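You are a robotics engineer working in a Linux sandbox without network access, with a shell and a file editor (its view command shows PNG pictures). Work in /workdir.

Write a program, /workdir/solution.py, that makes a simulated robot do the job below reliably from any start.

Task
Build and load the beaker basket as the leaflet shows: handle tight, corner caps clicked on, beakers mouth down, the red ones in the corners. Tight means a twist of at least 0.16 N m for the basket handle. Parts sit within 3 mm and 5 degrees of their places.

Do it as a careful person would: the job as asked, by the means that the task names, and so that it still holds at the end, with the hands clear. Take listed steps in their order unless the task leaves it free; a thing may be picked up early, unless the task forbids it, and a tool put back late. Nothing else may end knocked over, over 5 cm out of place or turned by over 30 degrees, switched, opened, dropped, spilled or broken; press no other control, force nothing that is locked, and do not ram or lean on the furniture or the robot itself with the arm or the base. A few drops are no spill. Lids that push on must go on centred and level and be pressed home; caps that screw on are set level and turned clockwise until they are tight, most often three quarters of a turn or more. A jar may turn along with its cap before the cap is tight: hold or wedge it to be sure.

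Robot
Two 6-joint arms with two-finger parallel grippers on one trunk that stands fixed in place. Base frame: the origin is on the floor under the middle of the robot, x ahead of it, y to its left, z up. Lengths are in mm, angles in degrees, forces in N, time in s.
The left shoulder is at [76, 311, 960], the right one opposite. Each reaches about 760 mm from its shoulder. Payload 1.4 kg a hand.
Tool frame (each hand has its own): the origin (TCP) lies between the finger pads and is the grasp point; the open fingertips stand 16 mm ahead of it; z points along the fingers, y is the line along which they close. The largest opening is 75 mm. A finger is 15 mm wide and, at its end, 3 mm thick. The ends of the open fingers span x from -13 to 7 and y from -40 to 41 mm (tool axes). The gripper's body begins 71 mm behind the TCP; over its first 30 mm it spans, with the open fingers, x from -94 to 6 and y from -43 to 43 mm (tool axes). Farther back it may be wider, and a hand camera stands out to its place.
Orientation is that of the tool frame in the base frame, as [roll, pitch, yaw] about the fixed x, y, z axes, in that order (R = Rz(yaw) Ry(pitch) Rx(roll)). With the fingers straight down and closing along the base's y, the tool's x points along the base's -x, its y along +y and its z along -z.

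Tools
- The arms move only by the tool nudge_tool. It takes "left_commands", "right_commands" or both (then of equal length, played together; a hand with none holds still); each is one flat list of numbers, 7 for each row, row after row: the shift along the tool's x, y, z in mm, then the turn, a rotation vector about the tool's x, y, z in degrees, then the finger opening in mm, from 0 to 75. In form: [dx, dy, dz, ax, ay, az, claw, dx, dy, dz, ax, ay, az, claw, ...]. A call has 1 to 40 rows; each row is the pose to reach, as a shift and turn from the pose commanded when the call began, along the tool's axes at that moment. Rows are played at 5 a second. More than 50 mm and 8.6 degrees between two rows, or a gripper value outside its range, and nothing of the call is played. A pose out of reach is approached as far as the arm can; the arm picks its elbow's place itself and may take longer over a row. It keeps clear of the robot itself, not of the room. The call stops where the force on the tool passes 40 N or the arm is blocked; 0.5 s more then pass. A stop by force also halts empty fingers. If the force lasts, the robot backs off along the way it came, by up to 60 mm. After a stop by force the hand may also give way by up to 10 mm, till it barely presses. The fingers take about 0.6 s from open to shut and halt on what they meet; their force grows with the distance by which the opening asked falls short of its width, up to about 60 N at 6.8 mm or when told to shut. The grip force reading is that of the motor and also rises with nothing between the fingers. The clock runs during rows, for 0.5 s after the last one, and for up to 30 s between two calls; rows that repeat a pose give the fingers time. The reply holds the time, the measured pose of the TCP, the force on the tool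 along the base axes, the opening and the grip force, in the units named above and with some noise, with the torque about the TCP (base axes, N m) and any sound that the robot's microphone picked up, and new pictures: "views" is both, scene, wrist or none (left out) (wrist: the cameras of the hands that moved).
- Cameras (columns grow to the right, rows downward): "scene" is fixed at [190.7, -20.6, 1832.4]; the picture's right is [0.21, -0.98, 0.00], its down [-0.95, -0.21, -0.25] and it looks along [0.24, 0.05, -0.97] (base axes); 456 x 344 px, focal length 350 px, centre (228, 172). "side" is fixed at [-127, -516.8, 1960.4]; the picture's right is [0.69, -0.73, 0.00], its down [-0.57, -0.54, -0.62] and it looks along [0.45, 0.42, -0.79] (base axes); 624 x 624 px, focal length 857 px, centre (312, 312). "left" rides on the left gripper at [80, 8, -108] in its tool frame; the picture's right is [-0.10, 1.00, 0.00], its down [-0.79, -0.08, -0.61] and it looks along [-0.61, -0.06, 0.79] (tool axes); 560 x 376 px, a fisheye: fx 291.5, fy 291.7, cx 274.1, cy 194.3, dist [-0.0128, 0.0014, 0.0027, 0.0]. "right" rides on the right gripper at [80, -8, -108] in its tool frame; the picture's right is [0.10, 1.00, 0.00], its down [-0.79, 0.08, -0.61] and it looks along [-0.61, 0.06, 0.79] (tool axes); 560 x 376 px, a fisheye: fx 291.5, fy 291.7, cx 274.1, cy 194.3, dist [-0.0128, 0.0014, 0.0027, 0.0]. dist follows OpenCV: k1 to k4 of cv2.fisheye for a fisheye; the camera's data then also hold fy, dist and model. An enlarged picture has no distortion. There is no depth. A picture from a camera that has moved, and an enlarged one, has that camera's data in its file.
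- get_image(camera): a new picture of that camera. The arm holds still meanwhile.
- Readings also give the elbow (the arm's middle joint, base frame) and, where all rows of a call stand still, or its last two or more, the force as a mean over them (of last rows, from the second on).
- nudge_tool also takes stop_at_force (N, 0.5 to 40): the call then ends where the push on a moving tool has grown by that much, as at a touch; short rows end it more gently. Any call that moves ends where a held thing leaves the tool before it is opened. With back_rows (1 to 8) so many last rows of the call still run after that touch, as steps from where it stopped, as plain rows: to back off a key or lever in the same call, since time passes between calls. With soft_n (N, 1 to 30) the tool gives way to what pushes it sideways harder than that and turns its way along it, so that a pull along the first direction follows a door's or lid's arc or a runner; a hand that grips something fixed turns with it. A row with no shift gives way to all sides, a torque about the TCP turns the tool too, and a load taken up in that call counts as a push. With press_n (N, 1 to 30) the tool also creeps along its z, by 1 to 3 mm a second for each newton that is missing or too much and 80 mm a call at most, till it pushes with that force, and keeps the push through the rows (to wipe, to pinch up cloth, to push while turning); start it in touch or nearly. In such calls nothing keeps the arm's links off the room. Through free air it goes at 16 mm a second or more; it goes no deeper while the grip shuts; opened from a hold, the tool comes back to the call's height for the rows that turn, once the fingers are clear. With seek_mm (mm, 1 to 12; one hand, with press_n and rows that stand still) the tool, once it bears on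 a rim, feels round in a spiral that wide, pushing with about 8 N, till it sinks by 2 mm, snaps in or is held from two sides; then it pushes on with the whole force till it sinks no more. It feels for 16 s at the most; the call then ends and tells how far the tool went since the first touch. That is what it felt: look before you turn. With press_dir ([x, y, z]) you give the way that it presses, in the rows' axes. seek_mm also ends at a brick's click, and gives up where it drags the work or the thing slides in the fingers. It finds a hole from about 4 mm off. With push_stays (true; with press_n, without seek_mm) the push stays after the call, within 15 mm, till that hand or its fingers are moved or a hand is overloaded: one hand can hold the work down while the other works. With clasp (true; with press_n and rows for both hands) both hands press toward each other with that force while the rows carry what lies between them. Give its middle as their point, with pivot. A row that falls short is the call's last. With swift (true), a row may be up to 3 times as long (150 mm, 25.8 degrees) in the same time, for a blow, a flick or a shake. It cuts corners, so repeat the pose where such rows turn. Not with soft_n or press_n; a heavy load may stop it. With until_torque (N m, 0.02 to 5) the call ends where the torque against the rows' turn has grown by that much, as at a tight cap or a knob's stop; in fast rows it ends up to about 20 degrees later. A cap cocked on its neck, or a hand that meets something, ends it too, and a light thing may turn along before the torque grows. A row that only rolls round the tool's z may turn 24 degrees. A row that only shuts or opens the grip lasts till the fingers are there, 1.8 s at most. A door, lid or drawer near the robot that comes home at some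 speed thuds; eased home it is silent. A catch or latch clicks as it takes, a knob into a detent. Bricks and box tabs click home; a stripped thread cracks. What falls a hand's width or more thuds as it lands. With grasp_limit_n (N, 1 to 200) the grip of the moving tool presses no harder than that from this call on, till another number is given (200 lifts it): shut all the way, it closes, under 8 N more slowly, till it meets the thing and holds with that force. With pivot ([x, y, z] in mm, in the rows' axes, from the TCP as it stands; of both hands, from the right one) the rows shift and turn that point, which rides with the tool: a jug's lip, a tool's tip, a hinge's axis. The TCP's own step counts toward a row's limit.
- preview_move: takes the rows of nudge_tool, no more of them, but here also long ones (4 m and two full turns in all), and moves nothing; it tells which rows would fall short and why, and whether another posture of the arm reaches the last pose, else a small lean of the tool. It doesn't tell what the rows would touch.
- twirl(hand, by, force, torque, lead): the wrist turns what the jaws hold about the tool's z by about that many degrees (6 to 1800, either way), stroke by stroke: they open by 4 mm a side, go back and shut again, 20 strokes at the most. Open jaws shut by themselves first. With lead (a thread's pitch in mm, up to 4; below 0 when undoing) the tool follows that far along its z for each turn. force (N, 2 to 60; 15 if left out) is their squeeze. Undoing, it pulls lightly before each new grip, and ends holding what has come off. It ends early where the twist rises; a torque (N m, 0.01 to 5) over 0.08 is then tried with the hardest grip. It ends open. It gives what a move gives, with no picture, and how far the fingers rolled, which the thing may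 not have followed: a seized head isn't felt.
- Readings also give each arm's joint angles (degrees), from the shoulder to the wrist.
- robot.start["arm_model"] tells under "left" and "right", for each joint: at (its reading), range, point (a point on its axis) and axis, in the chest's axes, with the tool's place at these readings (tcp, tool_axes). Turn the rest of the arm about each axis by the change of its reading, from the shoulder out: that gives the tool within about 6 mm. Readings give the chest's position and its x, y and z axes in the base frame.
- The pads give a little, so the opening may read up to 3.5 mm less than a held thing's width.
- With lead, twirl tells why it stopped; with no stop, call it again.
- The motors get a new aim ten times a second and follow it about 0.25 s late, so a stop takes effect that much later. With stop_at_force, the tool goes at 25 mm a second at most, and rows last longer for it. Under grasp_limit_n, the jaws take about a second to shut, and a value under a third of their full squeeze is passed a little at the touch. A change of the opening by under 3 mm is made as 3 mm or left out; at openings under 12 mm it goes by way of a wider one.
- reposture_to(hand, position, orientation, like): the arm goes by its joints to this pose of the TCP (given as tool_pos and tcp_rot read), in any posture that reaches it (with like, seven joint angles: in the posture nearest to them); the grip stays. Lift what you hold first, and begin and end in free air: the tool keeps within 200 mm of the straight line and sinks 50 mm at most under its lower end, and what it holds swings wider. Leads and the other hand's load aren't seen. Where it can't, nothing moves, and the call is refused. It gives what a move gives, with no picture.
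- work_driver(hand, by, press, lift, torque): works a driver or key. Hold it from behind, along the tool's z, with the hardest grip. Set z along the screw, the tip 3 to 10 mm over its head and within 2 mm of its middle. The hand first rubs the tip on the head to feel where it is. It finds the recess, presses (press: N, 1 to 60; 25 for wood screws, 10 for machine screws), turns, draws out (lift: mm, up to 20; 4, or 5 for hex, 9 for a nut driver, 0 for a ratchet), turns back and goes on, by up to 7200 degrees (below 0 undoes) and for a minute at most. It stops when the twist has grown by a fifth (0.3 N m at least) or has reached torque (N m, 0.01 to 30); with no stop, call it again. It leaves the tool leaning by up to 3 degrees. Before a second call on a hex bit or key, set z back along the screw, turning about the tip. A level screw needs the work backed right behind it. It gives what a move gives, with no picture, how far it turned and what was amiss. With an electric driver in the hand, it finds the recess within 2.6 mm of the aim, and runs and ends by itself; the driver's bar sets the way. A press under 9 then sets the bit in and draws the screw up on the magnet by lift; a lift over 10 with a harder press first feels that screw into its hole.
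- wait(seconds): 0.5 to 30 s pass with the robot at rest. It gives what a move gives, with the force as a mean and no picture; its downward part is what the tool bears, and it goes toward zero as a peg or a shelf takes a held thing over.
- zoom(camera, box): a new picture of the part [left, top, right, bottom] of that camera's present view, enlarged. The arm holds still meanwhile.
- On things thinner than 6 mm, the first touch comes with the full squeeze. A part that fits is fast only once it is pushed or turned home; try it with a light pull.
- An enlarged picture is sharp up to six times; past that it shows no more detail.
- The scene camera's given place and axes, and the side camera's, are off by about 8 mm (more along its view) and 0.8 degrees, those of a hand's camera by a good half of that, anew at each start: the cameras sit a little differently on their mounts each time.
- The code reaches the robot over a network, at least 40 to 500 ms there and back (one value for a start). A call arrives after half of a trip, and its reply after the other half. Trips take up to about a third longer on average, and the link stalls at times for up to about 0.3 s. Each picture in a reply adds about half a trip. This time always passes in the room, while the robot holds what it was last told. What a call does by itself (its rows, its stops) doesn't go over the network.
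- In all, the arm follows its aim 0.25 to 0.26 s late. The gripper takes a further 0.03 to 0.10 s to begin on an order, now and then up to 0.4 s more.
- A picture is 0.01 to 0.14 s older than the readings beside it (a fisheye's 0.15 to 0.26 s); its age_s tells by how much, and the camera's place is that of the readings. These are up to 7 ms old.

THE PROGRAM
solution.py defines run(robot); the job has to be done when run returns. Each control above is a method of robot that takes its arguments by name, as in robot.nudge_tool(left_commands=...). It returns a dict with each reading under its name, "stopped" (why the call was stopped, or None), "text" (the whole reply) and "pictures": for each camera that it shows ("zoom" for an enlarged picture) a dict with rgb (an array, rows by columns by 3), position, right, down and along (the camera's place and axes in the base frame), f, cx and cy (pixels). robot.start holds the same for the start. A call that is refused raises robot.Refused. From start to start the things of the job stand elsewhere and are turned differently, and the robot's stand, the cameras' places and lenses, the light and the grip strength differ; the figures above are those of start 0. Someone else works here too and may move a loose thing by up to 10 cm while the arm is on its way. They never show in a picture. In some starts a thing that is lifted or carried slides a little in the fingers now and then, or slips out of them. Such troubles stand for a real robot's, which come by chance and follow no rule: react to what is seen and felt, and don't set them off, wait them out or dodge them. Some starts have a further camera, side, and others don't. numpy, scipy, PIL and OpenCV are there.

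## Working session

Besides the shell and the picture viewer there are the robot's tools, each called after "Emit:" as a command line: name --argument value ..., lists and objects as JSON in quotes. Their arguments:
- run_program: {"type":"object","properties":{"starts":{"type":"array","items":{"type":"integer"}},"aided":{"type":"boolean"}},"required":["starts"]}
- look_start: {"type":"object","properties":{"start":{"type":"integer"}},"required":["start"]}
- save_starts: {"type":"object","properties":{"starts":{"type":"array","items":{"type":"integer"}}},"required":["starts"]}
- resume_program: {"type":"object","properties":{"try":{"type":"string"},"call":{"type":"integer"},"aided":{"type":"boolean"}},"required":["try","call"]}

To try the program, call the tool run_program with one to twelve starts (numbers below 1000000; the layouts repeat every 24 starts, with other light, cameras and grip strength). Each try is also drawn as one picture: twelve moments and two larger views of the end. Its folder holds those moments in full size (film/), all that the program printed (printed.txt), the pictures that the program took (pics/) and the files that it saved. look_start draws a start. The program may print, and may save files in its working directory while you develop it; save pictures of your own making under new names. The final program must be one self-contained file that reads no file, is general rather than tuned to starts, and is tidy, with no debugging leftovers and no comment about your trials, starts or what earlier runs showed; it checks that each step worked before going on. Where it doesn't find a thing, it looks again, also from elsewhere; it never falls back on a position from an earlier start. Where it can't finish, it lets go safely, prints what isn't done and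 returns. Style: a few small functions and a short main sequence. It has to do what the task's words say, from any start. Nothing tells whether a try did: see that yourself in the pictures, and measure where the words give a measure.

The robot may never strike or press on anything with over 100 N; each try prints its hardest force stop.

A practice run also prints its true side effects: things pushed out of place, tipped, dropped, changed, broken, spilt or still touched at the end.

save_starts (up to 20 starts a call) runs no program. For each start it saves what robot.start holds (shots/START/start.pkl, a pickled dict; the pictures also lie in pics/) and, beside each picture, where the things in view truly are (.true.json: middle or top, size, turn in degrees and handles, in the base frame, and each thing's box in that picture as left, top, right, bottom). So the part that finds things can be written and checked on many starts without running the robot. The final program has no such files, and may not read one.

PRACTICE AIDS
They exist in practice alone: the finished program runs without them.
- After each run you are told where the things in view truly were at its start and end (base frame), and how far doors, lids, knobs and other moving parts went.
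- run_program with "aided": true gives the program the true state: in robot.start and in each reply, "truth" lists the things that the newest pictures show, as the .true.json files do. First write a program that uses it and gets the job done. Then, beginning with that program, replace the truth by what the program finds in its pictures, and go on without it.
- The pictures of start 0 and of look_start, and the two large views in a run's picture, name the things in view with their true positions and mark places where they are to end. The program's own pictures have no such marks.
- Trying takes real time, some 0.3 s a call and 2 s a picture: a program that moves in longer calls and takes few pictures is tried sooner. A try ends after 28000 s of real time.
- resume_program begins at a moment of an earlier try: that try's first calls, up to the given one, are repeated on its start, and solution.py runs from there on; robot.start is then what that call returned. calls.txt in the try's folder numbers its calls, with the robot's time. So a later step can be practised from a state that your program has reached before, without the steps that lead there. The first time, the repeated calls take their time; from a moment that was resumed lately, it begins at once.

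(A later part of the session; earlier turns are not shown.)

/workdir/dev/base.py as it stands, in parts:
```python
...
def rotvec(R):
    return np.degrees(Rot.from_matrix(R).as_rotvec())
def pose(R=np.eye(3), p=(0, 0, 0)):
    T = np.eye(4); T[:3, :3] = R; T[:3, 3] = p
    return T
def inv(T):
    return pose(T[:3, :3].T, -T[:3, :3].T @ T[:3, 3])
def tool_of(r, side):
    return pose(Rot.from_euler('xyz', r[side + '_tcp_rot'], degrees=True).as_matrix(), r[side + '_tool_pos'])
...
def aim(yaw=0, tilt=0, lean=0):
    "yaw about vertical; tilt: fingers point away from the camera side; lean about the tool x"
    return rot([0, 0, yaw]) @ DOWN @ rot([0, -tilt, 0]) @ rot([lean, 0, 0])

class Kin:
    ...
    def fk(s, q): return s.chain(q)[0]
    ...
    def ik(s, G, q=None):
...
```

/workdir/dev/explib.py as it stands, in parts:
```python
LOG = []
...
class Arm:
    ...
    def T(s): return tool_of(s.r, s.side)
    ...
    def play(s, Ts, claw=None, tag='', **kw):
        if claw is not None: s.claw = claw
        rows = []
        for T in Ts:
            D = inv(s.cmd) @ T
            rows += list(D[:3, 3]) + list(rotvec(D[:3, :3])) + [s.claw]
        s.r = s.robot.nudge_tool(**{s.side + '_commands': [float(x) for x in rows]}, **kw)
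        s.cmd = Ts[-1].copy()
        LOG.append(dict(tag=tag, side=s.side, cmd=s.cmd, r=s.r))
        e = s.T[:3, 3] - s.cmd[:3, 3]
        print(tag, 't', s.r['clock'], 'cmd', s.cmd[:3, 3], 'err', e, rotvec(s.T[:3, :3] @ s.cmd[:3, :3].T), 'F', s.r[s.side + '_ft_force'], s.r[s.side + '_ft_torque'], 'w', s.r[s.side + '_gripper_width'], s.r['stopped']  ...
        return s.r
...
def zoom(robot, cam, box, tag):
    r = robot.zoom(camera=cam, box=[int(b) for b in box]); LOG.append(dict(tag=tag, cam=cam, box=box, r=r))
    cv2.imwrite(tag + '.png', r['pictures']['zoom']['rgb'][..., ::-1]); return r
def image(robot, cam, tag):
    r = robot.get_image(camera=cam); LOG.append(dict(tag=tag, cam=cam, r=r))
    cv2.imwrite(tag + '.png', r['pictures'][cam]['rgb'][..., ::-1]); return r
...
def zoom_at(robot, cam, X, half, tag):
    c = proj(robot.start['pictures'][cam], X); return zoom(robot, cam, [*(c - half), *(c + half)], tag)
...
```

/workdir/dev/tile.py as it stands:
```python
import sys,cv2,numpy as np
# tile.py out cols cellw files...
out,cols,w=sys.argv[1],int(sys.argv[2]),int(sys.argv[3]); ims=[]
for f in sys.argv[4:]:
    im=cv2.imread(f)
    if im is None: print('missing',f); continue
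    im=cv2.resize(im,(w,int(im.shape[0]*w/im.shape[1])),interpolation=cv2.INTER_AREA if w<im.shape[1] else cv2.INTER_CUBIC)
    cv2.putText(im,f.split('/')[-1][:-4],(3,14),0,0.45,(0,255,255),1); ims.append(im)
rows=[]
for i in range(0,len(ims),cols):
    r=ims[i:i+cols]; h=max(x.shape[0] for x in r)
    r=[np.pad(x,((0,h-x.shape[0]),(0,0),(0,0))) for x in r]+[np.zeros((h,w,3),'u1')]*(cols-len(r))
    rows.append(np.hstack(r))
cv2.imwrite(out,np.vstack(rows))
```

```bash
cd /workdir; python3 - <<'E'
import sys; sys.path.insert(0,'/workdir/dev')
from base import *
np.set_printoptions(precision=4,suppress=True,linewidth=200)
L=pickle.load(open('runs/005_start0/log.pkl','rb')); K=Kin(L['start'],'right')
for e in L['log'][:12]+L['log'][-4:]:
    r=e['r']
    if 'right_joint angles' in r:
        q=np.array(r['right_joint angles'])[[0,1,3,4,5,6]]; T=tool_of(r,'right'); F=K.fk(q)
        print(e['tag'],q,(F-T)[:3,3].round(2),rotvec(F[:3,:3]@T[:3,:3].T).round(2), list(r['pictures']))
    for c,p in r['pictures'].items():
        if c=='right' or e.get('cam')=='right':
            C=pose(np.array([p['right'],p['down'],p['along']]).T,p['position']); print('   ',(inv(T)@C)[:3].T.ravel(),p['f'],p['cx'],p['cy'],e.get('box'))
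print(L['log'][3]['r']['text'][-300:]); print(L['log'][3]['r'].keys()); print(L['log'][4]['r']['text']);print(L['log'][4]['r'].keys()); print(L['log'][5]['r']['pictures']['zoom']['right'])
E
```

```text
a [27.1 36.  63.8 78.9 89.6 26.1] [-0.1  -0.03  0.09] [-0.06  0.01  0.1 ] []
    [   0.094     0.9955    0.0027   -0.7894    0.0761   -0.6091   -0.6066    0.0551    0.7931   79.3741   -6.9369 -108.2393] 291.5 274.1 194.3 None
b [32.5 53.7 38.4 86.8 89.6 18.4] [-0.24 -0.38  0.18] [ 0.01  0.09 -0.1 ] []
    [   0.0984    0.9952    0.0005   -0.7875    0.0782   -0.6112   -0.6084    0.0597    0.7914   79.4037   -8.0277 -108.1084] 291.5 274.1 194.3 None
    [   0.1       0.995     0.0009   -0.7884    0.0798   -0.6099   -0.607     0.0602    0.7924   79.6659   -8.2658 -108.4159] 751.9 261.7 322.0 [180, 100, 380, 260]
    [   0.1004    0.9949    0.0008   -0.7885    0.0801   -0.6099   -0.6069    0.0607    0.7925   79.4703   -8.3136 -108.5131] 130.6 279.8 279.8 [0, 0, 560, 376]
c [ 33.4  44.2  70.2  47.1 110.5  43. ] [0.08 0.09 0.55] [-0.02 -0.09  0.04] []
    [   0.0881    0.9961    0.0016   -0.7804    0.0699   -0.6214   -0.619     0.0536    0.7835   78.324    -5.5283 -106.3591] 291.5 274.1 194.3 None
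    [   0.0775    0.997     0.0025   -0.7736    0.0618   -0.6306   -0.6289    0.0468    0.776    77.2105   -3.7519 -104.7145] 1316.7 251.3 300.6 [220, 130, 340, 250]
still [ 33.4  44.2  70.4  46.1 111.5  43.9] [-0.17 -0.82  0.15] [-0.08  0.07 -0.01] []
d [ 27.7  33.7  88.   31.8  66.  -40. ] [-0.35 -0.32  0.25] [-0.03  0.05 -0.07] []
    [   0.105     0.9945   -0.0051   -0.7864    0.0799   -0.6124   -0.6086    0.0683    0.7905   79.6002   -8.6034 -107.5884] 291.5 274.1 194.3 None
 of reach, approached as far as the arm can: row 4 (row 4: joint 4 at its end (1 is at the shoulder); short by 20.0 mm and 5.0 degrees)
right joints allow a turn about the tool's z of: [100.0, -140.0]
chest position: [-0.1, -0.1, 960.1]
chest axes: [[1.0, 0.0, 0.0], [0.0, 1.0, 0.0], [0.0, 0.0, 1.0]]
dict_keys(['stopped', 'text', 'clock', 'left_tool_pos', 'left_tcp_rot', 'left_ft_force', 'left_ft_torque', 'left_gripper_width', 'left_grip_force', 'left_joint angles', 'left_elbow', 'right_tool_pos', 'right_tcp_rot', 'right_ft_force', 'right_ft_torque', 'right_gripper_width', 'right_grip_force', 'right_joint angles', 'right_elbow', 'right hand out of reach, approached as far as the arm can', "right joints allow a turn about the tool's z of", 'chest position', 'chest axes', 'truth', 'pictures'])
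taken
dict_keys(['stopped', 'text', 'taken', 'truth', 'pictures'])
[-0.3412  0.94    0.0095]
```

```bash
cd /workdir; cat >> dev/explib.py <<'E'
def goq(A, q, claw=None, hold=0, **kw):
    q0 = A.K.ik(A.cmd, A.q)[0]; q = np.array(q, float)
    for n in range(1, 40):
        Ts = [A.cmd] + [A.K.fk(q0 + (q - q0) * k / n) for k in range(1, n + 1)]
        D = [inv(a) @ b for a, b in zip(Ts, Ts[1:])]
        if max(np.linalg.norm(d[:3, 3]) for d in D) < 35 and max(np.linalg.norm(rotvec(d[:3, :3])) for d in D) < 7: break
    return A.play(Ts[1:] + [Ts[-1]] * hold, claw, **kw)
def goT(A, G, **kw):
    q, e = A.K.ik(G, A.q)
    if e > .5: print('UNREACHABLE', kw.get('tag'), e)
    return goq(A, q, **kw)
E
cat > dev/e2.py <<'E'
def main(robot):
    R = Arm(robot, 'right')
    q0 = np.array([30, 45, 70, 35, 100, 20.])
    goq(R, q0, tag='go')
    for k in range(4):
        R.r = robot.wait(seconds=0.5); print('wait', R.q - q0, R.T[:3, 3] - R.cmd[:3, 3])
    def step(q, tag, hold=3):
        goq(R, q, hold=hold, tag=tag); LOG[-1]['qc'] = q.copy()
    for j in range(6):
        for d in [3, 3.3, 3.6, 3.9, 3.6, 3.3, 3, 2.7, 2.4, 2.1, 1.8, 1.5, 1.2, .9, -2, -2.1, -2.2, -2.3, -2.4, 0]:
            step(q0 + np.eye(6)[j] * d, f'j{j}')
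E
cat dev/base.py dev/explib.py dev/e2.py > solution.py
```

```text
(no output)
```

Emit:
run_program --starts '[0,3]'

```text
start 0: the program ran to its end; ended at 175 s after 125 calls; force stops 0; side effects: none; picture: runs/006_start0/film.png
truly, at the start (base frame, mm): divider middle [560.0, -112.0, 772.0], turned 0.0 degrees; divider middle [565.0, -136.0, 772.0], turned 0.0 degrees; divider middle [560.0, -184.0, 772.0], turned 0.0 degrees; divider middle [560.0, -220.0, 772.0], turned 0.0 degrees; juice beaker middle [352.0, 212.0, 778.0], turned 92.0 degrees; juice beaker middle [381.0, 286.0, 778.0], turned 64.0 degrees; juice beaker middle [442.0, 205.0, 778.0], turned 89.0 degrees; juice beaker middle [475.0, 317.0, 778.0], turned 94.0 degrees; juice beaker middle [554.0, 222.0, 778.0], turned 85.0 degrees; juice beaker middle [551.0, 296.0, 778.0], turned 74.0 degrees; juice beaker middle [630.0, 217.0, 778.0], turned 91.0 degrees; juice beaker middle [660.0, 318.0, 778.0], turned 67.0 degrees; basket handle middle [421.0, -138.0, 757.0], turned -106.0 degrees; corner cap middle [344.0, -27.0, 751.0], turned -106.0 degrees; corner cap middle [325.0, -73.0, 751.0], turned 58.0 degrees; corner cap middle [355.0, 28.0, 751.0], turned 86.0 degrees
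truly, at the end (base frame, mm): divider middle [560.0, -112.0, 772.0], turned 0.0 degrees; divider middle [565.0, -136.0, 772.0], turned 0.0 degrees; divider middle [560.0, -184.0, 772.0], turned 0.0 degrees; divider middle [560.0, -220.0, 772.0], turned 0.0 degrees; juice beaker middle [352.0, 212.0, 778.0], turned 92.0 degrees; juice beaker middle [381.0, 286.0, 778.0], turned 64.0 degrees; juice beaker middle [442.0, 205.0, 778.0], turned 89.0 degrees; juice beaker middle [475.0, 317.0, 778.0], turned 94.0 degrees; juice beaker middle [554.0, 222.0, 778.0], turned 85.0 degrees; juice beaker middle [551.0, 296.0, 778.0], turned 74.0 degrees; juice beaker middle [630.0, 217.0, 778.0], turned 91.0 degrees; juice beaker middle [660.0, 318.0, 778.0], turned 67.0 degrees; basket handle middle [421.0, -138.0, 757.0], turned -106.0 degrees; corner cap middle [344.0, -27.0, 751.0], turned -106.0 degrees; corner cap middle [325.0, -73.0, 751.0], turned 58.0 degrees; corner cap middle [355.0, 28.0, 751.0], turned 86.0 degrees
7 3.01] [ 0.16 -0.22  0.74] F [2.0, 1.2, 0.4] [-0.02, 0.01, 0.02] w 75.0 
j5 t 149.9 cmd [532.98 -40.54 868.9 ] err [0.12 1.04 2.9 ] [ 0.01 -0.25  1.  ] F [1.5, 1.2, 0.0] [-0.02, 0.02, 0.05] w 75.0 
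j5 t 151.3 cmd [532.96 -40.31 868.92] err [-0.06  1.21  2.78] [ 0.02 -0.17  0.86] F [1.2, 0.8, 1.4] [0.03, 0.05, 0.04] w 75.0 
j5 t 152.7 cmd [532.94 -40.08 868.93] err [0.16 1.28 2.57] [ 0.04 -0.2   0.92] F [1.9, 1.1, 0.7] [-0.02, 0.07, 0.05] w 75.0 
j5 t 154.0 cmd [532.96 -40.31 868.92] err [0.14 1.41 2.48] [ 0.19 -0.17  0.66] F [1.6, 0.5, 0.8] [-0.01, 0.01, 0.01] w 75.0 
j5 t 155.4 cmd [532.98 -40.54 868.9 ] err [-0.08  1.74  2.4 ] [ 0.17 -0.14  0.4 ] F [1.3, 0.5, -0.5] [-0.01, 0.03, 0.05] w 75.0 
j5 t 156.8 cmd [533.   -40.77 868.89] err [0.   1.57 2.41] [ 0.33 -0.11  0.15] F [0.2, 1.6, -0.8] [0.0, 0.0, 0.03] w 75.0 
j5 t 158.2 cmd [533.02 -41.   868.87] err [-0.12  2.    2.33] [ 0.48 -0.08 -0.01] F [0.4, 1.5, -0.4] [0.01, 0.04, -0.01] w 75.0 
j5 t 159.6 cmd [533.04 -41.23 868.86] err [-0.14  1.73  2.24] [ 0.64 -0.06 -0.36] F [0.3, 0.4, 0.4] [0.04, 0.01, -0.03] w 75.0 
j5 t 161.0 cmd [533.07 -41.46 868.85] err [-0.37  2.16  2.25] [ 0.62 -0.03 -0.42] F [0.7, 0.1, 0.4] [0.04, 0.05, 0.05] w 75.0 
j5 t 162.3 cmd [533.09 -41.69 868.84] err [-0.39  2.19  2.16] [ 0.69 -0.01 -0.43] F [-0.5, -0.1, -0.2] [0.0, 0.0, 0.0] w 75.0 
j5 t 163.7 cmd [533.12 -41.91 868.83] err [-0.42  2.31  2.17] [ 0.67  0.01 -0.49] F [-0.6, -0.7, -0.2] [0.01, 0.02, 0.02] w 75.0 
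j5 t 165.1 cmd [533.14 -42.14 868.82] err [-0.54  2.44  2.18] [ 0.75 -0.07 -0.5 ] F [1.4, 0.7, -0.7] [0.04, 0.03, 0.0] w 75.0 
j5 t 166.5 cmd [533.17 -42.37 868.81] err [-0.57  2.47  2.09] [ 0.73 -0.05 -0.66] F [0.0, 0.0, -0.2] [0.08, 0.02, -0.01] w 75.0 
j5 t 167.9 cmd [533.49 -44.57 868.76] err [-0.59  2.37  2.04] [ 0.63 -0.04 -0.32] F [0.5, 0.9, -0.6] [-0.01, 0.02, -0.02] w 75.0 
j5 t 169.3 cmd [533.5  -44.65 868.76] err [-0.6   2.45  1.94] [ 0.68 -0.03 -0.41] F [1.3, -0.3, 0.0] [0.07, 0.01, -0.01] w 75.0 
j5 t 170.7 cmd [533.52 -44.73 868.75] err [-0.52  2.33  1.95] [ 0.65 -0.03 -0.54] F [0.9, -0.4, -0.1] [0.01, 0.04, 0.02] w 75.0 
j5 t 172.1 cmd [533.53 -44.8  868.75] err [-0.63  2.4   1.85] [ 0.7  -0.02 -0.63] F [0.0, 0.0, 0.0] [0.04, 0.04, -0.03] w 75.0 
j5 t 173.5 cmd [533.54 -44.88 868.75] err [-0.64  2.28  1.75] [ 0.67 -0.02 -0.47] F [-0.2, -1.1, 1.1] [0.03, 0.01, -0.01] w 75.0 
j5 t 174.8 cmd [533.26 -43.06 868.79] err [-0.36  0.96  1.71] [-0.06 -0.19  0.79] F [0.5, -0.5, 0.0] [0.03, -0.01, 0.07] w 75.0

start 3: the program ran to its end; ended at 200 s after 125 calls; force stops 0; side effects: none; picture: runs/006_start3/film.png
truly, at the start (base frame, mm): divider middle [509.0, -183.0, 765.0], turned -2.0 degrees; divider middle [510.0, -248.0, 772.0], turned 0.0 degrees; divider middle [510.0, -284.0, 772.0], turned 0.0 degrees; divider middle [509.0, -330.0, 772.0], turned 0.0 degrees; juice beaker middle [334.0, 120.0, 778.0], turned 81.0 degrees; juice beaker middle [321.0, 227.0, 778.0], turned 70.0 degrees; juice beaker middle [422.0, 102.0, 778.0], turned 92.0 degrees; juice beaker middle [426.0, 214.0, 778.0], turned 96.0 degrees; juice beaker middle [498.0, 113.0, 778.0], turned 90.0 degrees; juice beaker middle [504.0, 184.0, 778.0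], turned 98.0 degrees; juice beaker middle [570.0, 91.0, 778.0], turned 90.0 degrees; juice beaker middle [578.0, 200.0, 778.0], turned 93.0 degrees; basket handle middle [272.0, -164.0, 756.0], turned 171.0 degrees; corner cap middle [289.0, -71.0, 751.0], turned -40.0 degrees; corner cap middle [357.0, -325.0, 751.0], turned -26.0 degrees; corner cap middle [298.0, 29.0, 751.0], turned 8.0 degrees
truly, at the end (base frame, mm): divider middle [509.0, -183.0, 765.0], turned -2.0 degrees; divider middle [510.0, -248.0, 772.0], turned 0.0 degrees; divider middle [510.0, -284.0, 772.0], turned 0.0 degrees; divider middle [509.0, -330.0, 772.0], turned 0.0 degrees; juice beaker middle [334.0, 120.0, 778.0], turned 81.0 degrees; juice beaker middle [321.0, 227.0, 778.0], turned 70.0 degrees; juice beaker middle [422.0, 102.0, 778.0], turned 92.0 degrees; juice beaker middle [426.0, 214.0, 778.0], turned 96.0 degrees; juice beaker middle [498.0, 113.0, 778.0], turned 90.0 degrees; juice beaker middle [504.0, 184.0, 778.0], turned 98.0 degrees; juice beaker middle [570.0, 91.0, 778.0], turned 90.0 degrees; juice beaker middle [578.0, 200.0, 778.0], turned 93.0 degrees; basket handle middle [272.0, -164.0, 756.0], turned 171.0 degrees; corner cap middle [289.0, -71.0, 751.0], turned -40.0 degrees; corner cap middle [357.0, -325.0, 751.0], turned -26.0 degrees; corner cap middle [298.0, 29.0, 751.0], turned 8.0 degrees
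 2.18 5.14] [ 0.6  -0.3   0.71] F [-1.4, -0.6, 0.0] [-0.01, -0.04, 0.03] w 75.0 
j5 t 171.2 cmd [533.   -40.56 868.87] err [0.3  2.06 5.13] [ 0.45 -0.33  0.97] F [-0.9, -0.8, 0.1] [0.02, 0.02, 0.05] w 75.0 
j5 t 172.8 cmd [532.99 -40.33 868.88] err [0.01 2.33 5.32] [ 0.46 -0.36  0.73] F [-0.9, -0.7, -0.4] [0.05, 0.01, 0.02] w 75.0 
j5 t 174.4 cmd [532.97 -40.1  868.9 ] err [0.23 2.   5.3 ] [ 0.48 -0.38  0.59] F [-0.3, -0.6, 0.0] [0.01, -0.01, 0.05] w 75.0 
j5 t 176.0 cmd [532.99 -40.33 868.88] err [0.01 2.53 5.32] [ 0.55 -0.35  0.38] F [-1.3, -0.5, 0.7] [0.04, 0.04, -0.02] w 75.0 
j5 t 177.6 cmd [533.   -40.56 868.87] err [-0.    2.66  5.23] [ 0.7  -0.32  0.23] F [0.3, -0.3, 0.3] [0.0, -0.01, -0.03] w 75.0 
j5 t 179.2 cmd [533.03 -40.78 868.86] err [-0.13  2.88  5.24] [ 0.86 -0.29 -0.03] F [0.8, 0.6, 0.4] [0.03, 0.01, 0.01] w 75.0 
j5 t 180.8 cmd [533.05 -41.01 868.84] err [-0.15  2.91  5.16] [ 0.93 -0.27 -0.34] F [0.6, 0.8, 1.1] [0.03, 0.03, 0.0] w 75.0 
j5 t 182.4 cmd [533.07 -41.24 868.83] err [-0.17  2.74  5.07] [ 0.83 -0.25 -0.25] F [1.4, 1.3, 0.6] [0.03, 0.02, -0.04] w 75.0 
j5 t 183.9 cmd [533.09 -41.47 868.82] err [-0.29  2.87  4.78] [ 0.82 -0.32 -0.21] F [-0.2, -0.1, 0.8] [0.08, 0.04, 0.0] w 75.0 
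j5 t 185.5 cmd [533.12 -41.7  868.81] err [-0.32  3.    4.69] [ 0.97 -0.19 -0.46] F [1.7, 0.3, 0.4] [0.03, -0.01, -0.02] w 75.0 
j5 t 187.2 cmd [533.14 -41.93 868.8 ] err [-0.44  2.93  4.5 ] [ 0.87 -0.28 -0.48] F [1.1, 0.5, 0.3] [0.02, 0.01, -0.03] w 75.0 
j5 t 188.8 cmd [533.17 -42.16 868.79] err [-0.47  2.46  4.51] [ 0.86 -0.26 -0.34] F [0.6, 0.2, 0.5] [0.06, 0.03, 0.0] w 75.0 
j5 t 190.3 cmd [533.2  -42.38 868.78] err [-0.5   2.48  4.42] [ 0.76 -0.25 -0.25] F [0.7, -0.6, -0.9] [0.04, 0.04, -0.01] w 75.0 
j5 t 191.9 cmd [533.52 -44.59 868.73] err [0.08 2.09 4.47] [ 0.84 -0.21 -0.41] F [-1.7, -0.3, -0.5] [0.05, -0.06, 0.01] w 75.0 
j5 t 193.5 cmd [533.53 -44.66 868.73] err [0.17 1.86 4.47] [ 0.89 -0.2  -0.49] F [-0.5, -0.5, 0.8] [0.0, 0.04, -0.01] w 75.0 
j5 t 195.1 cmd [533.54 -44.74 868.72] err [-0.34  2.54  4.38] [ 0.77 -0.22 -0.18] F [0.2, 0.9, 0.6] [0.06, 0.06, 0.02] w 75.0 
j5 t 196.8 cmd [533.55 -44.81 868.72] err [-0.35  2.61  4.38] [ 0.82 -0.21 -0.27] F [-0.1, -0.4, 0.4] [0.05, 0.04, -0.04] w 75.0 
j5 t 198.4 cmd [533.57 -44.89 868.72] err [-0.37  2.59  4.28] [ 0.79 -0.21 -0.4 ] F [0.1, 0.1, 0.9] [0.05, 0.02, 0.01] w 75.0 
j5 t 199.9 cmd [533.29 -43.07 868.76] err [0.21 0.67 4.14] [ 0.13 -0.27  0.81] F [0.0, 0.7, 1.1] [0.0, 0.04, 0.05] w 75.0
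```

```bash
cd /workdir; ls runs; python3 - <<'E'
import sys,glob; sys.path.insert(0,'/workdir/dev')
from base import *
np.set_printoptions(precision=2,suppress=True,linewidth=220)
for d in sorted(glob.glob('runs/*_start*'))[-2:]:
    print(d); print(''.join(open(d+'/printed.txt').readlines()[:5]))
    L=pickle.load(open(d+'/log.pkl','rb')); K=Kin(L['start'],'right')
    for j in range(6):
        E=[e for e in L['log'] if e['tag']==f'j{j}']
        qm=np.array([K.ik(tool_of(e['r'],'right'),e['qc'])[0] for e in E]); qc=np.array([e['qc'] for e in E])
        qr=np.array([np.array(e['r']['right_joint angles'])[[0,1,3,4,5,6]] for e in E])
        if j==0: print('cmd',qc[:,j]-qc[-1,j])
        print(j,'err',(qr-qc)[:,j], 'others',(qr-qc).mean(0),(qr-qc).std(0))
E
```

```text
002_start1
004_start0
005_start0
006_start0
006_start3
runs/006_start0
go t 4.4 cmd [533.26 -43.06 868.79] err [-11.76  -6.94   1.21] [-0.71  1.44  1.34] F [-3.1, -0.8, 0.2] [-0.05, 0.01, 0.02] w 75.0 
wait [ 0.  -2.1  2.9  0.1 -0.5 -0.4] [-10.16  -4.34   2.31]
wait [ 0.  -2.1  2.9  0.1 -0.5 -0.4] [-10.06  -4.24   2.41]
wait [ 0.  -2.1  2.8  0.1 -0.5 -0.4] [-9.96 -4.24  2.51]
wait [ 0.  -2.1  2.8  0.  -0.5 -0.4] [-9.86 -4.14  2.61]

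cmd [ 3.   3.3  3.6  3.9  3.6  3.3  3.   2.7  2.4  2.1  1.8  1.5  1.2  0.9 -2.  -2.1 -2.2 -2.3 -2.4  0. ]
0 err [-0.1 -0.3 -0.3 -0.4 -0.1  0.   0.2  0.2  0.2  0.3  0.3  0.3  0.3  0.3  0.   0.   0.1  0.2  0.3  0. ] others [ 0.07 -1.3   0.82  0.05 -0.29 -0.37] [0.22 0.25 0.49 0.05 0.05 0.04]
1 err [-1.3 -1.2 -1.5 -1.5 -1.2 -0.9 -0.6 -0.3 -0.1  0.2  0.5  0.8  1.1  1.3  1.8  1.9  2.   1.9  1.8 -0.5] others [-0.01  0.21 -0.06  0.12 -0.15 -0.3 ] [0.05 1.25 0.05 0.04 0.05 0.  ]
2 err [ 0.  -0.3 -0.5 -0.8 -0.5 -0.2  0.1  0.4  0.6  0.9  1.   1.2  0.9  1.   1.2  1.   0.8  0.4  0.3 -0.4] others [ 0.03 -0.41  0.35  0.12 -0.1  -0.23] [0.06 0.03 0.63 0.06 0.02 0.05]
3 err [-0.9 -0.7 -0.2 -0.6 -0.2  0.   0.3  0.6  0.9  1.2  1.3  1.3  1.7  0.8  1.4  1.5  1.6  1.4  1.4 -0.4] others [ 0.02 -0.34 -0.07  0.62 -0.1  -0.2 ] [0.06 0.05 0.08 0.85 0.   0.04]
4 err [-0.3 -0.6 -0.5 -0.8 -0.5 -0.1  0.1  0.4  0.6  0.9  0.4  0.7  1.   0.4  0.6  0.7  0.8  0.9  1.  -0.7] others [ 0.08 -0.26 -0.2  -0.13  0.25 -0.17] [0.05 0.05 0.02 0.12 0.6  0.05]
5 err [-0.6 -0.9 -0.8 -0.8 -0.5 -0.2  0.1  0.3  0.6  0.7  0.8  0.8  0.9  1.   0.7  0.8  0.8  0.9  0.8 -0.7] others [ 0.09 -0.2  -0.04  0.   -0.26  0.24] [0.04 0.   0.07 0.   0.09 0.69]
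runs/006_start3
go t 2.5 cmd [533.29 -43.07 868.76] err [-11.99  -4.43   2.24] [-0.64  2.35  0.95] F [-2.7, -0.9, -0.3] [-0.05, 0.01, 0.06] w 75.0 
wait [ 0.  -1.1  0.4  1.6 -0.5 -0.5] [-6.69 -2.03  4.44]
wait [ 0.  -1.   0.4  1.6 -0.5 -0.5] [-6.59 -1.93  4.54]
wait [ 0.  -1.   0.4  1.6 -0.5 -0.5] [-6.49 -1.83  4.54]
wait [ 0.  -1.   0.4  1.6 -0.5 -0.5] [-6.49 -1.63  4.64]

cmd [ 3.   3.3  3.6  3.9  3.6  3.3  3.   2.7  2.4  2.1  1.8  1.5  1.2  0.9 -2.  -2.1 -2.2 -2.3 -2.4  0. ]
0 err [ 0.2 -0.1 -0.1 -0.2  0.   0.2  0.3  0.5  0.5  0.6  0.6  0.5  0.2  0.4  0.1  0.1  0.2  0.3  0.4 -0.1] others [ 0.23 -0.84  0.03  1.02 -0.37 -0.18] [0.24 0.12 0.14 0.2  0.07 0.04]
1 err [-1.1 -1.2 -1.5 -1.6 -1.3 -1.  -0.7 -0.4 -0.1  0.2  0.5  0.7  1.   1.3  0.8  0.9  1.   1.1  1.1 -1.1] others [-0.12 -0.07  0.08  0.23 -0.32 -0.2 ] [0.04 1.01 0.11 0.12 0.04 0.  ]
2 err [-1.  -0.7 -0.5 -0.8 -0.5 -0.2  0.   0.3  0.5  0.9  0.7  1.   1.3  0.7  0.9  1.   1.1  1.1  1.2  0.2] others [-0.04 -1.01  0.36  0.16 -0.3  -0.13] [0.07 0.11 0.73 0.06 0.   0.04]
3 err [-0.9 -1.2 -1.  -0.5  0.   0.3  0.6  0.9  1.2  0.8  1.1  1.4  1.3  1.2  2.1  1.4  1.4  1.5  1.6 -0.6] others [-0.02 -0.78  0.1   0.63 -0.25 -0.1 ] [0.06 0.07 0.09 0.97 0.05 0.02]
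4 err [-0.6 -0.6 -0.9 -0.8 -0.5 -0.2  0.   0.3  0.6  0.8  0.6  0.9  0.8  1.1  0.8  0.9  1.   1.1  0.7 -0.6] others [ 0.09 -0.66 -0.01 -0.33  0.27 -0.09] [0.04 0.05 0.03 0.12 0.69 0.03]
5 err [-0.4 -0.7 -0.5 -0.4 -0.1  0.2  0.5  0.7  0.6  0.6  0.9  0.8  0.7  0.6  0.7  0.8  0.6  0.7  0.7 -0.7] others [ 0.08 -0.55 -0.02  0.01 -0.36  0.31] [0.04 0.05 0.06 0.03 0.1  0.54]
```

```bash
cd /workdir
sed -i 's/^        print(tag, /        print(file=OUT, flush=True, *(tag, /; s/s.r\[.stopped.\] or ..)$/s.r["stopped"] or ""))/' dev/explib.py; sed -i '1i OUT = open("out.txt", "w")' dev/explib.py
cat >> dev/explib.py <<'E'
def cam_of(A):
    sg = 1 if A.side == 'left' else -1
    al = np.array([-.607, -.06 * sg, .792]); rt = np.array([-.0995 * sg, .995, 0]); al /= np.linalg.norm(al); rt -= al * (rt @ al); rt /= np.linalg.norm(rt)
    return pose(np.array([rt, np.cross(al, rt), al]).T, (79.6, 8 * sg, -108.3))
def fish(A, X):
    C = inv(A.T @ cam_of(A)); P = np.atleast_2d(X) @ C[:3, :3].T + C[:3, 3]
    r = np.hypot(P[:, 0], P[:, 1]) + 1e-9; th = np.arctan2(r, P[:, 2]); d = th * (1 - .0128 * th**2 + .0014 * th**4 + .0027 * th**6)
    return np.c_[274.1 + 291.5 * d * P[:, 0] / r, 194.3 + 291.7 * d * P[:, 1] / r]
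def wzoom(A, X, half, tag):
    c = fish(A, X)[0]
    b = np.clip([*(c - half), *(c + half)], 0, [560, 376, 560, 376])
    try: return zoom(A.robot, A.side, b, tag)
    except A.robot.Refused as e: print(tag, e)
def settle(A):
    A.r = A.robot.wait(seconds=.5); LOG.append(dict(tag='settle', side=A.side, cmd=A.cmd, r=A.r))
E
cat > dev/e3.py <<'E'
def main(robot):
    R = Arm(robot, 'right'); L = Arm(robot, 'left')
    B = np.array([510, 50, 742.])
    zoom_at(robot, 'scene', B + (0, 0, 20), 40, 'top')
    zoom_at(robot, 'side', B + (0, 0, 20), 90, 'side')
    for k, d in enumerate([(90, 30, 30), (90, -30, 30), (30, 90, 30), (-30, 90, 30), (100, 100, 40), (0, 0, 10)]): zoom_at(robot, 'side', B + d, 30, f'side{k}')
    goT(R, pose(aim(0, 0), (400, -100, 950)), tag='a')
    goT(R, pose(aim(10, 30), (530, 30, 840)), tag='b', hold=3); settle(R); image(robot, 'right', 'b')
    for k, d in enumerate([(90, 30, 30), (90, -30, 30), (30, 90, 30), (30, -90, 30), (0, 0, 10), (100, -100, 45)]): wzoom(R, B + d, 45, f'b{k}')
    goT(R, pose(aim(30, 25), (460, 0, 870)), tag='c', hold=3); settle(R); image(robot, 'right', 'c')
    for k, d in enumerate([(-90, 30, 30), (-90, -30, 30), (-30, 90, 30), (-30, -90, 30), (0, 0, 10), (-100, -100, 45)]): wzoom(R, B + d, 45, f'c{k}')
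    goT(R, pose(aim(90, 45), (430, -130, 850)), tag='d', hold=3); settle(R); image(robot, 'right', 'd')
    wzoom(R, (406, -188, 757), 55, 'd0')
    goT(R, pose(aim(0, 45), (480, -160, 830)), tag='e', hold=3); settle(R); image(robot, 'right', 'e')
    wzoom(R, (500, -160, 757), 70, 'e0')
    goT(R, pose(aim(0, 20), (440, -80, 930)), tag='f', hold=3, claw=20); settle(R)
    goT(L, pose(aim(-90, 45), (410, 110, 930)), tag='g', hold=3); settle(L); image(robot, 'left', 'g')
    wzoom(L, R.T[:3, 3] + (-20, 0, 50), 90, 'g0')
    goT(R, pose(aim(90, 0), (400, -80, 880)), tag='h', hold=3); settle(R); image(robot, 'left', 'h')
    wzoom(L, R.T[:3, 3] + (0, 0, 50), 90, 'h0')
E
cat dev/base.py dev/explib.py dev/e3.py > solution.py
```

```text
(no output)
```

Emit:
run_program --starts '[0]' --aided true

```text
start 0: the program ran to its end; ended at 37 s after 45 calls; force stops 0; side effects: none; picture: runs/007_start0/film.png
truly, at the start (base frame, mm): divider middle [560.0, -112.0, 772.0], turned 0.0 degrees; divider middle [565.0, -136.0, 772.0], turned 0.0 degrees; divider middle [560.0, -184.0, 772.0], turned 0.0 degrees; divider middle [560.0, -220.0, 772.0], turned 0.0 degrees; juice beaker middle [352.0, 212.0, 778.0], turned 92.0 degrees; juice beaker middle [381.0, 286.0, 778.0], turned 64.0 degrees; juice beaker middle [442.0, 205.0, 778.0], turned 89.0 degrees; juice beaker middle [475.0, 317.0, 778.0], turned 94.0 degrees; juice beaker middle [554.0, 222.0, 778.0], turned 85.0 degrees; juice beaker middle [551.0, 296.0, 778.0], turned 74.0 degrees; juice beaker middle [630.0, 217.0, 778.0], turned 91.0 degrees; juice beaker middle [660.0, 318.0, 778.0], turned 67.0 degrees; basket handle middle [421.0, -138.0, 757.0], turned -106.0 degrees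; corner cap middle [344.0, -27.0, 751.0], turned -106.0 degrees; corner cap middle [325.0, -73.0, 751.0], turned 58.0 degrees; corner cap middle [355.0, 28.0, 751.0], turned 86.0 degrees
truly, at the end (base frame, mm): divider middle [560.0, -112.0, 772.0], turned 0.0 degrees; divider middle [565.0, -136.0, 772.0], turned 0.0 degrees; divider middle [561.0, -183.0, 772.0], turned 0.0 degrees; divider middle [560.0, -220.0, 772.0], turned 0.0 degrees; juice beaker middle [352.0, 212.0, 778.0], turned 92.0 degrees; juice beaker middle [381.0, 286.0, 778.0], turned 64.0 degrees; juice beaker middle [442.0, 205.0, 778.0], turned 89.0 degrees; juice beaker middle [475.0, 317.0, 778.0], turned 94.0 degrees; juice beaker middle [554.0, 222.0, 778.0], turned 85.0 degrees; juice beaker middle [551.0, 296.0, 778.0], turned 74.0 degrees; juice beaker middle [630.0, 217.0, 778.0], turned 91.0 degrees; juice beaker middle [660.0, 318.0, 778.0], turned 67.0 degrees; basket handle middle [421.0, -138.0, 757.0], turned -106.0 degrees; corner cap middle [344.0, -27.0, 751.0], turned -106.0 degrees; corner cap middle [325.0, -73.0, 751.0], turned 58.0 degrees; corner cap middle [355.0, 28.0, 751.0], turned 86.0 degrees
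```

```bash
cd /workdir; cd runs/007_start0; cut -c1-200 out.txt; python3 ../../dev/tile.py ../../tmp/a.png 4 460 b0.png b1.png b2.png b4.png b5.png c0.png c1.png c2.png c5.png side0.png side2.png side4.png;  python3 ../../dev/tile.py ../../tmp/b.png 3 560 d0.png e0.png top.png g0.png h0.png g.png
```

```text
a t 4.5 cmd [ 399.99 -100.    950.  ] err [ 0.51 -3.9   0.4 ] [ 0.5  -0.29  1.7 ] F [-3.0, -0.5, -0.8] [-0.03, -0.02, 0.04] w 75.0 
b t 7.0 cmd [529.98  29.98 839.99] err [-4.58 -4.18  2.81] [ 0.38  0.88 -0.5 ] F [-3.4, -3.2, -0.4] [-0.01, 0.0, 0.0] w 75.0 
c t 10.8 cmd [460.  -0. 870.] err [  1.5  -4.1 -10.6] [-0.98  1.17 -1.22] F [3.3, 1.8, -0.1] [-0.06, 0.01, -0.03] w 75.0 
d t 15.9 cmd [ 429.98 -129.99  849.99] err [-2.48  0.29 -8.09] [-1.08  1.45 -0.49] F [2.3, 0.1, -0.1] [-0.02, 0.01, 0.0] w 75.0 
e t 21.6 cmd [ 479.99 -160.    830.  ] err [ -6.99  11.4  -11.2 ] [1.64 3.02 2.68] F [0.3, 3.2, -1.1] [0.04, 0.05, -0.03] w 74.7 
f t 25.1 cmd [439.99 -80.01 929.99] err [ 1.71 -4.19  0.91] [-0.28 -1.    0.09] F [-1.4, -1.5, -1.4] [0.0, -0.05, 0.0] w 20.5 
g t 30.4 cmd [409.98 110.   929.99] err [-4.58  6.5   0.71] [0.99 0.81 0.92] F [-1.8, -0.1, -1.3] [0.03, 0.04, 0.03] w 75.0 
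h t 35.7 cmd [400.01 -79.99 880.  ] err [ 1.79 -3.31  4.4 ] [ 0.29 -1.21 -1.3 ] F [-2.6, -1.2, 0.5] [-0.04, -0.05, -0.02] w 20.5 
```

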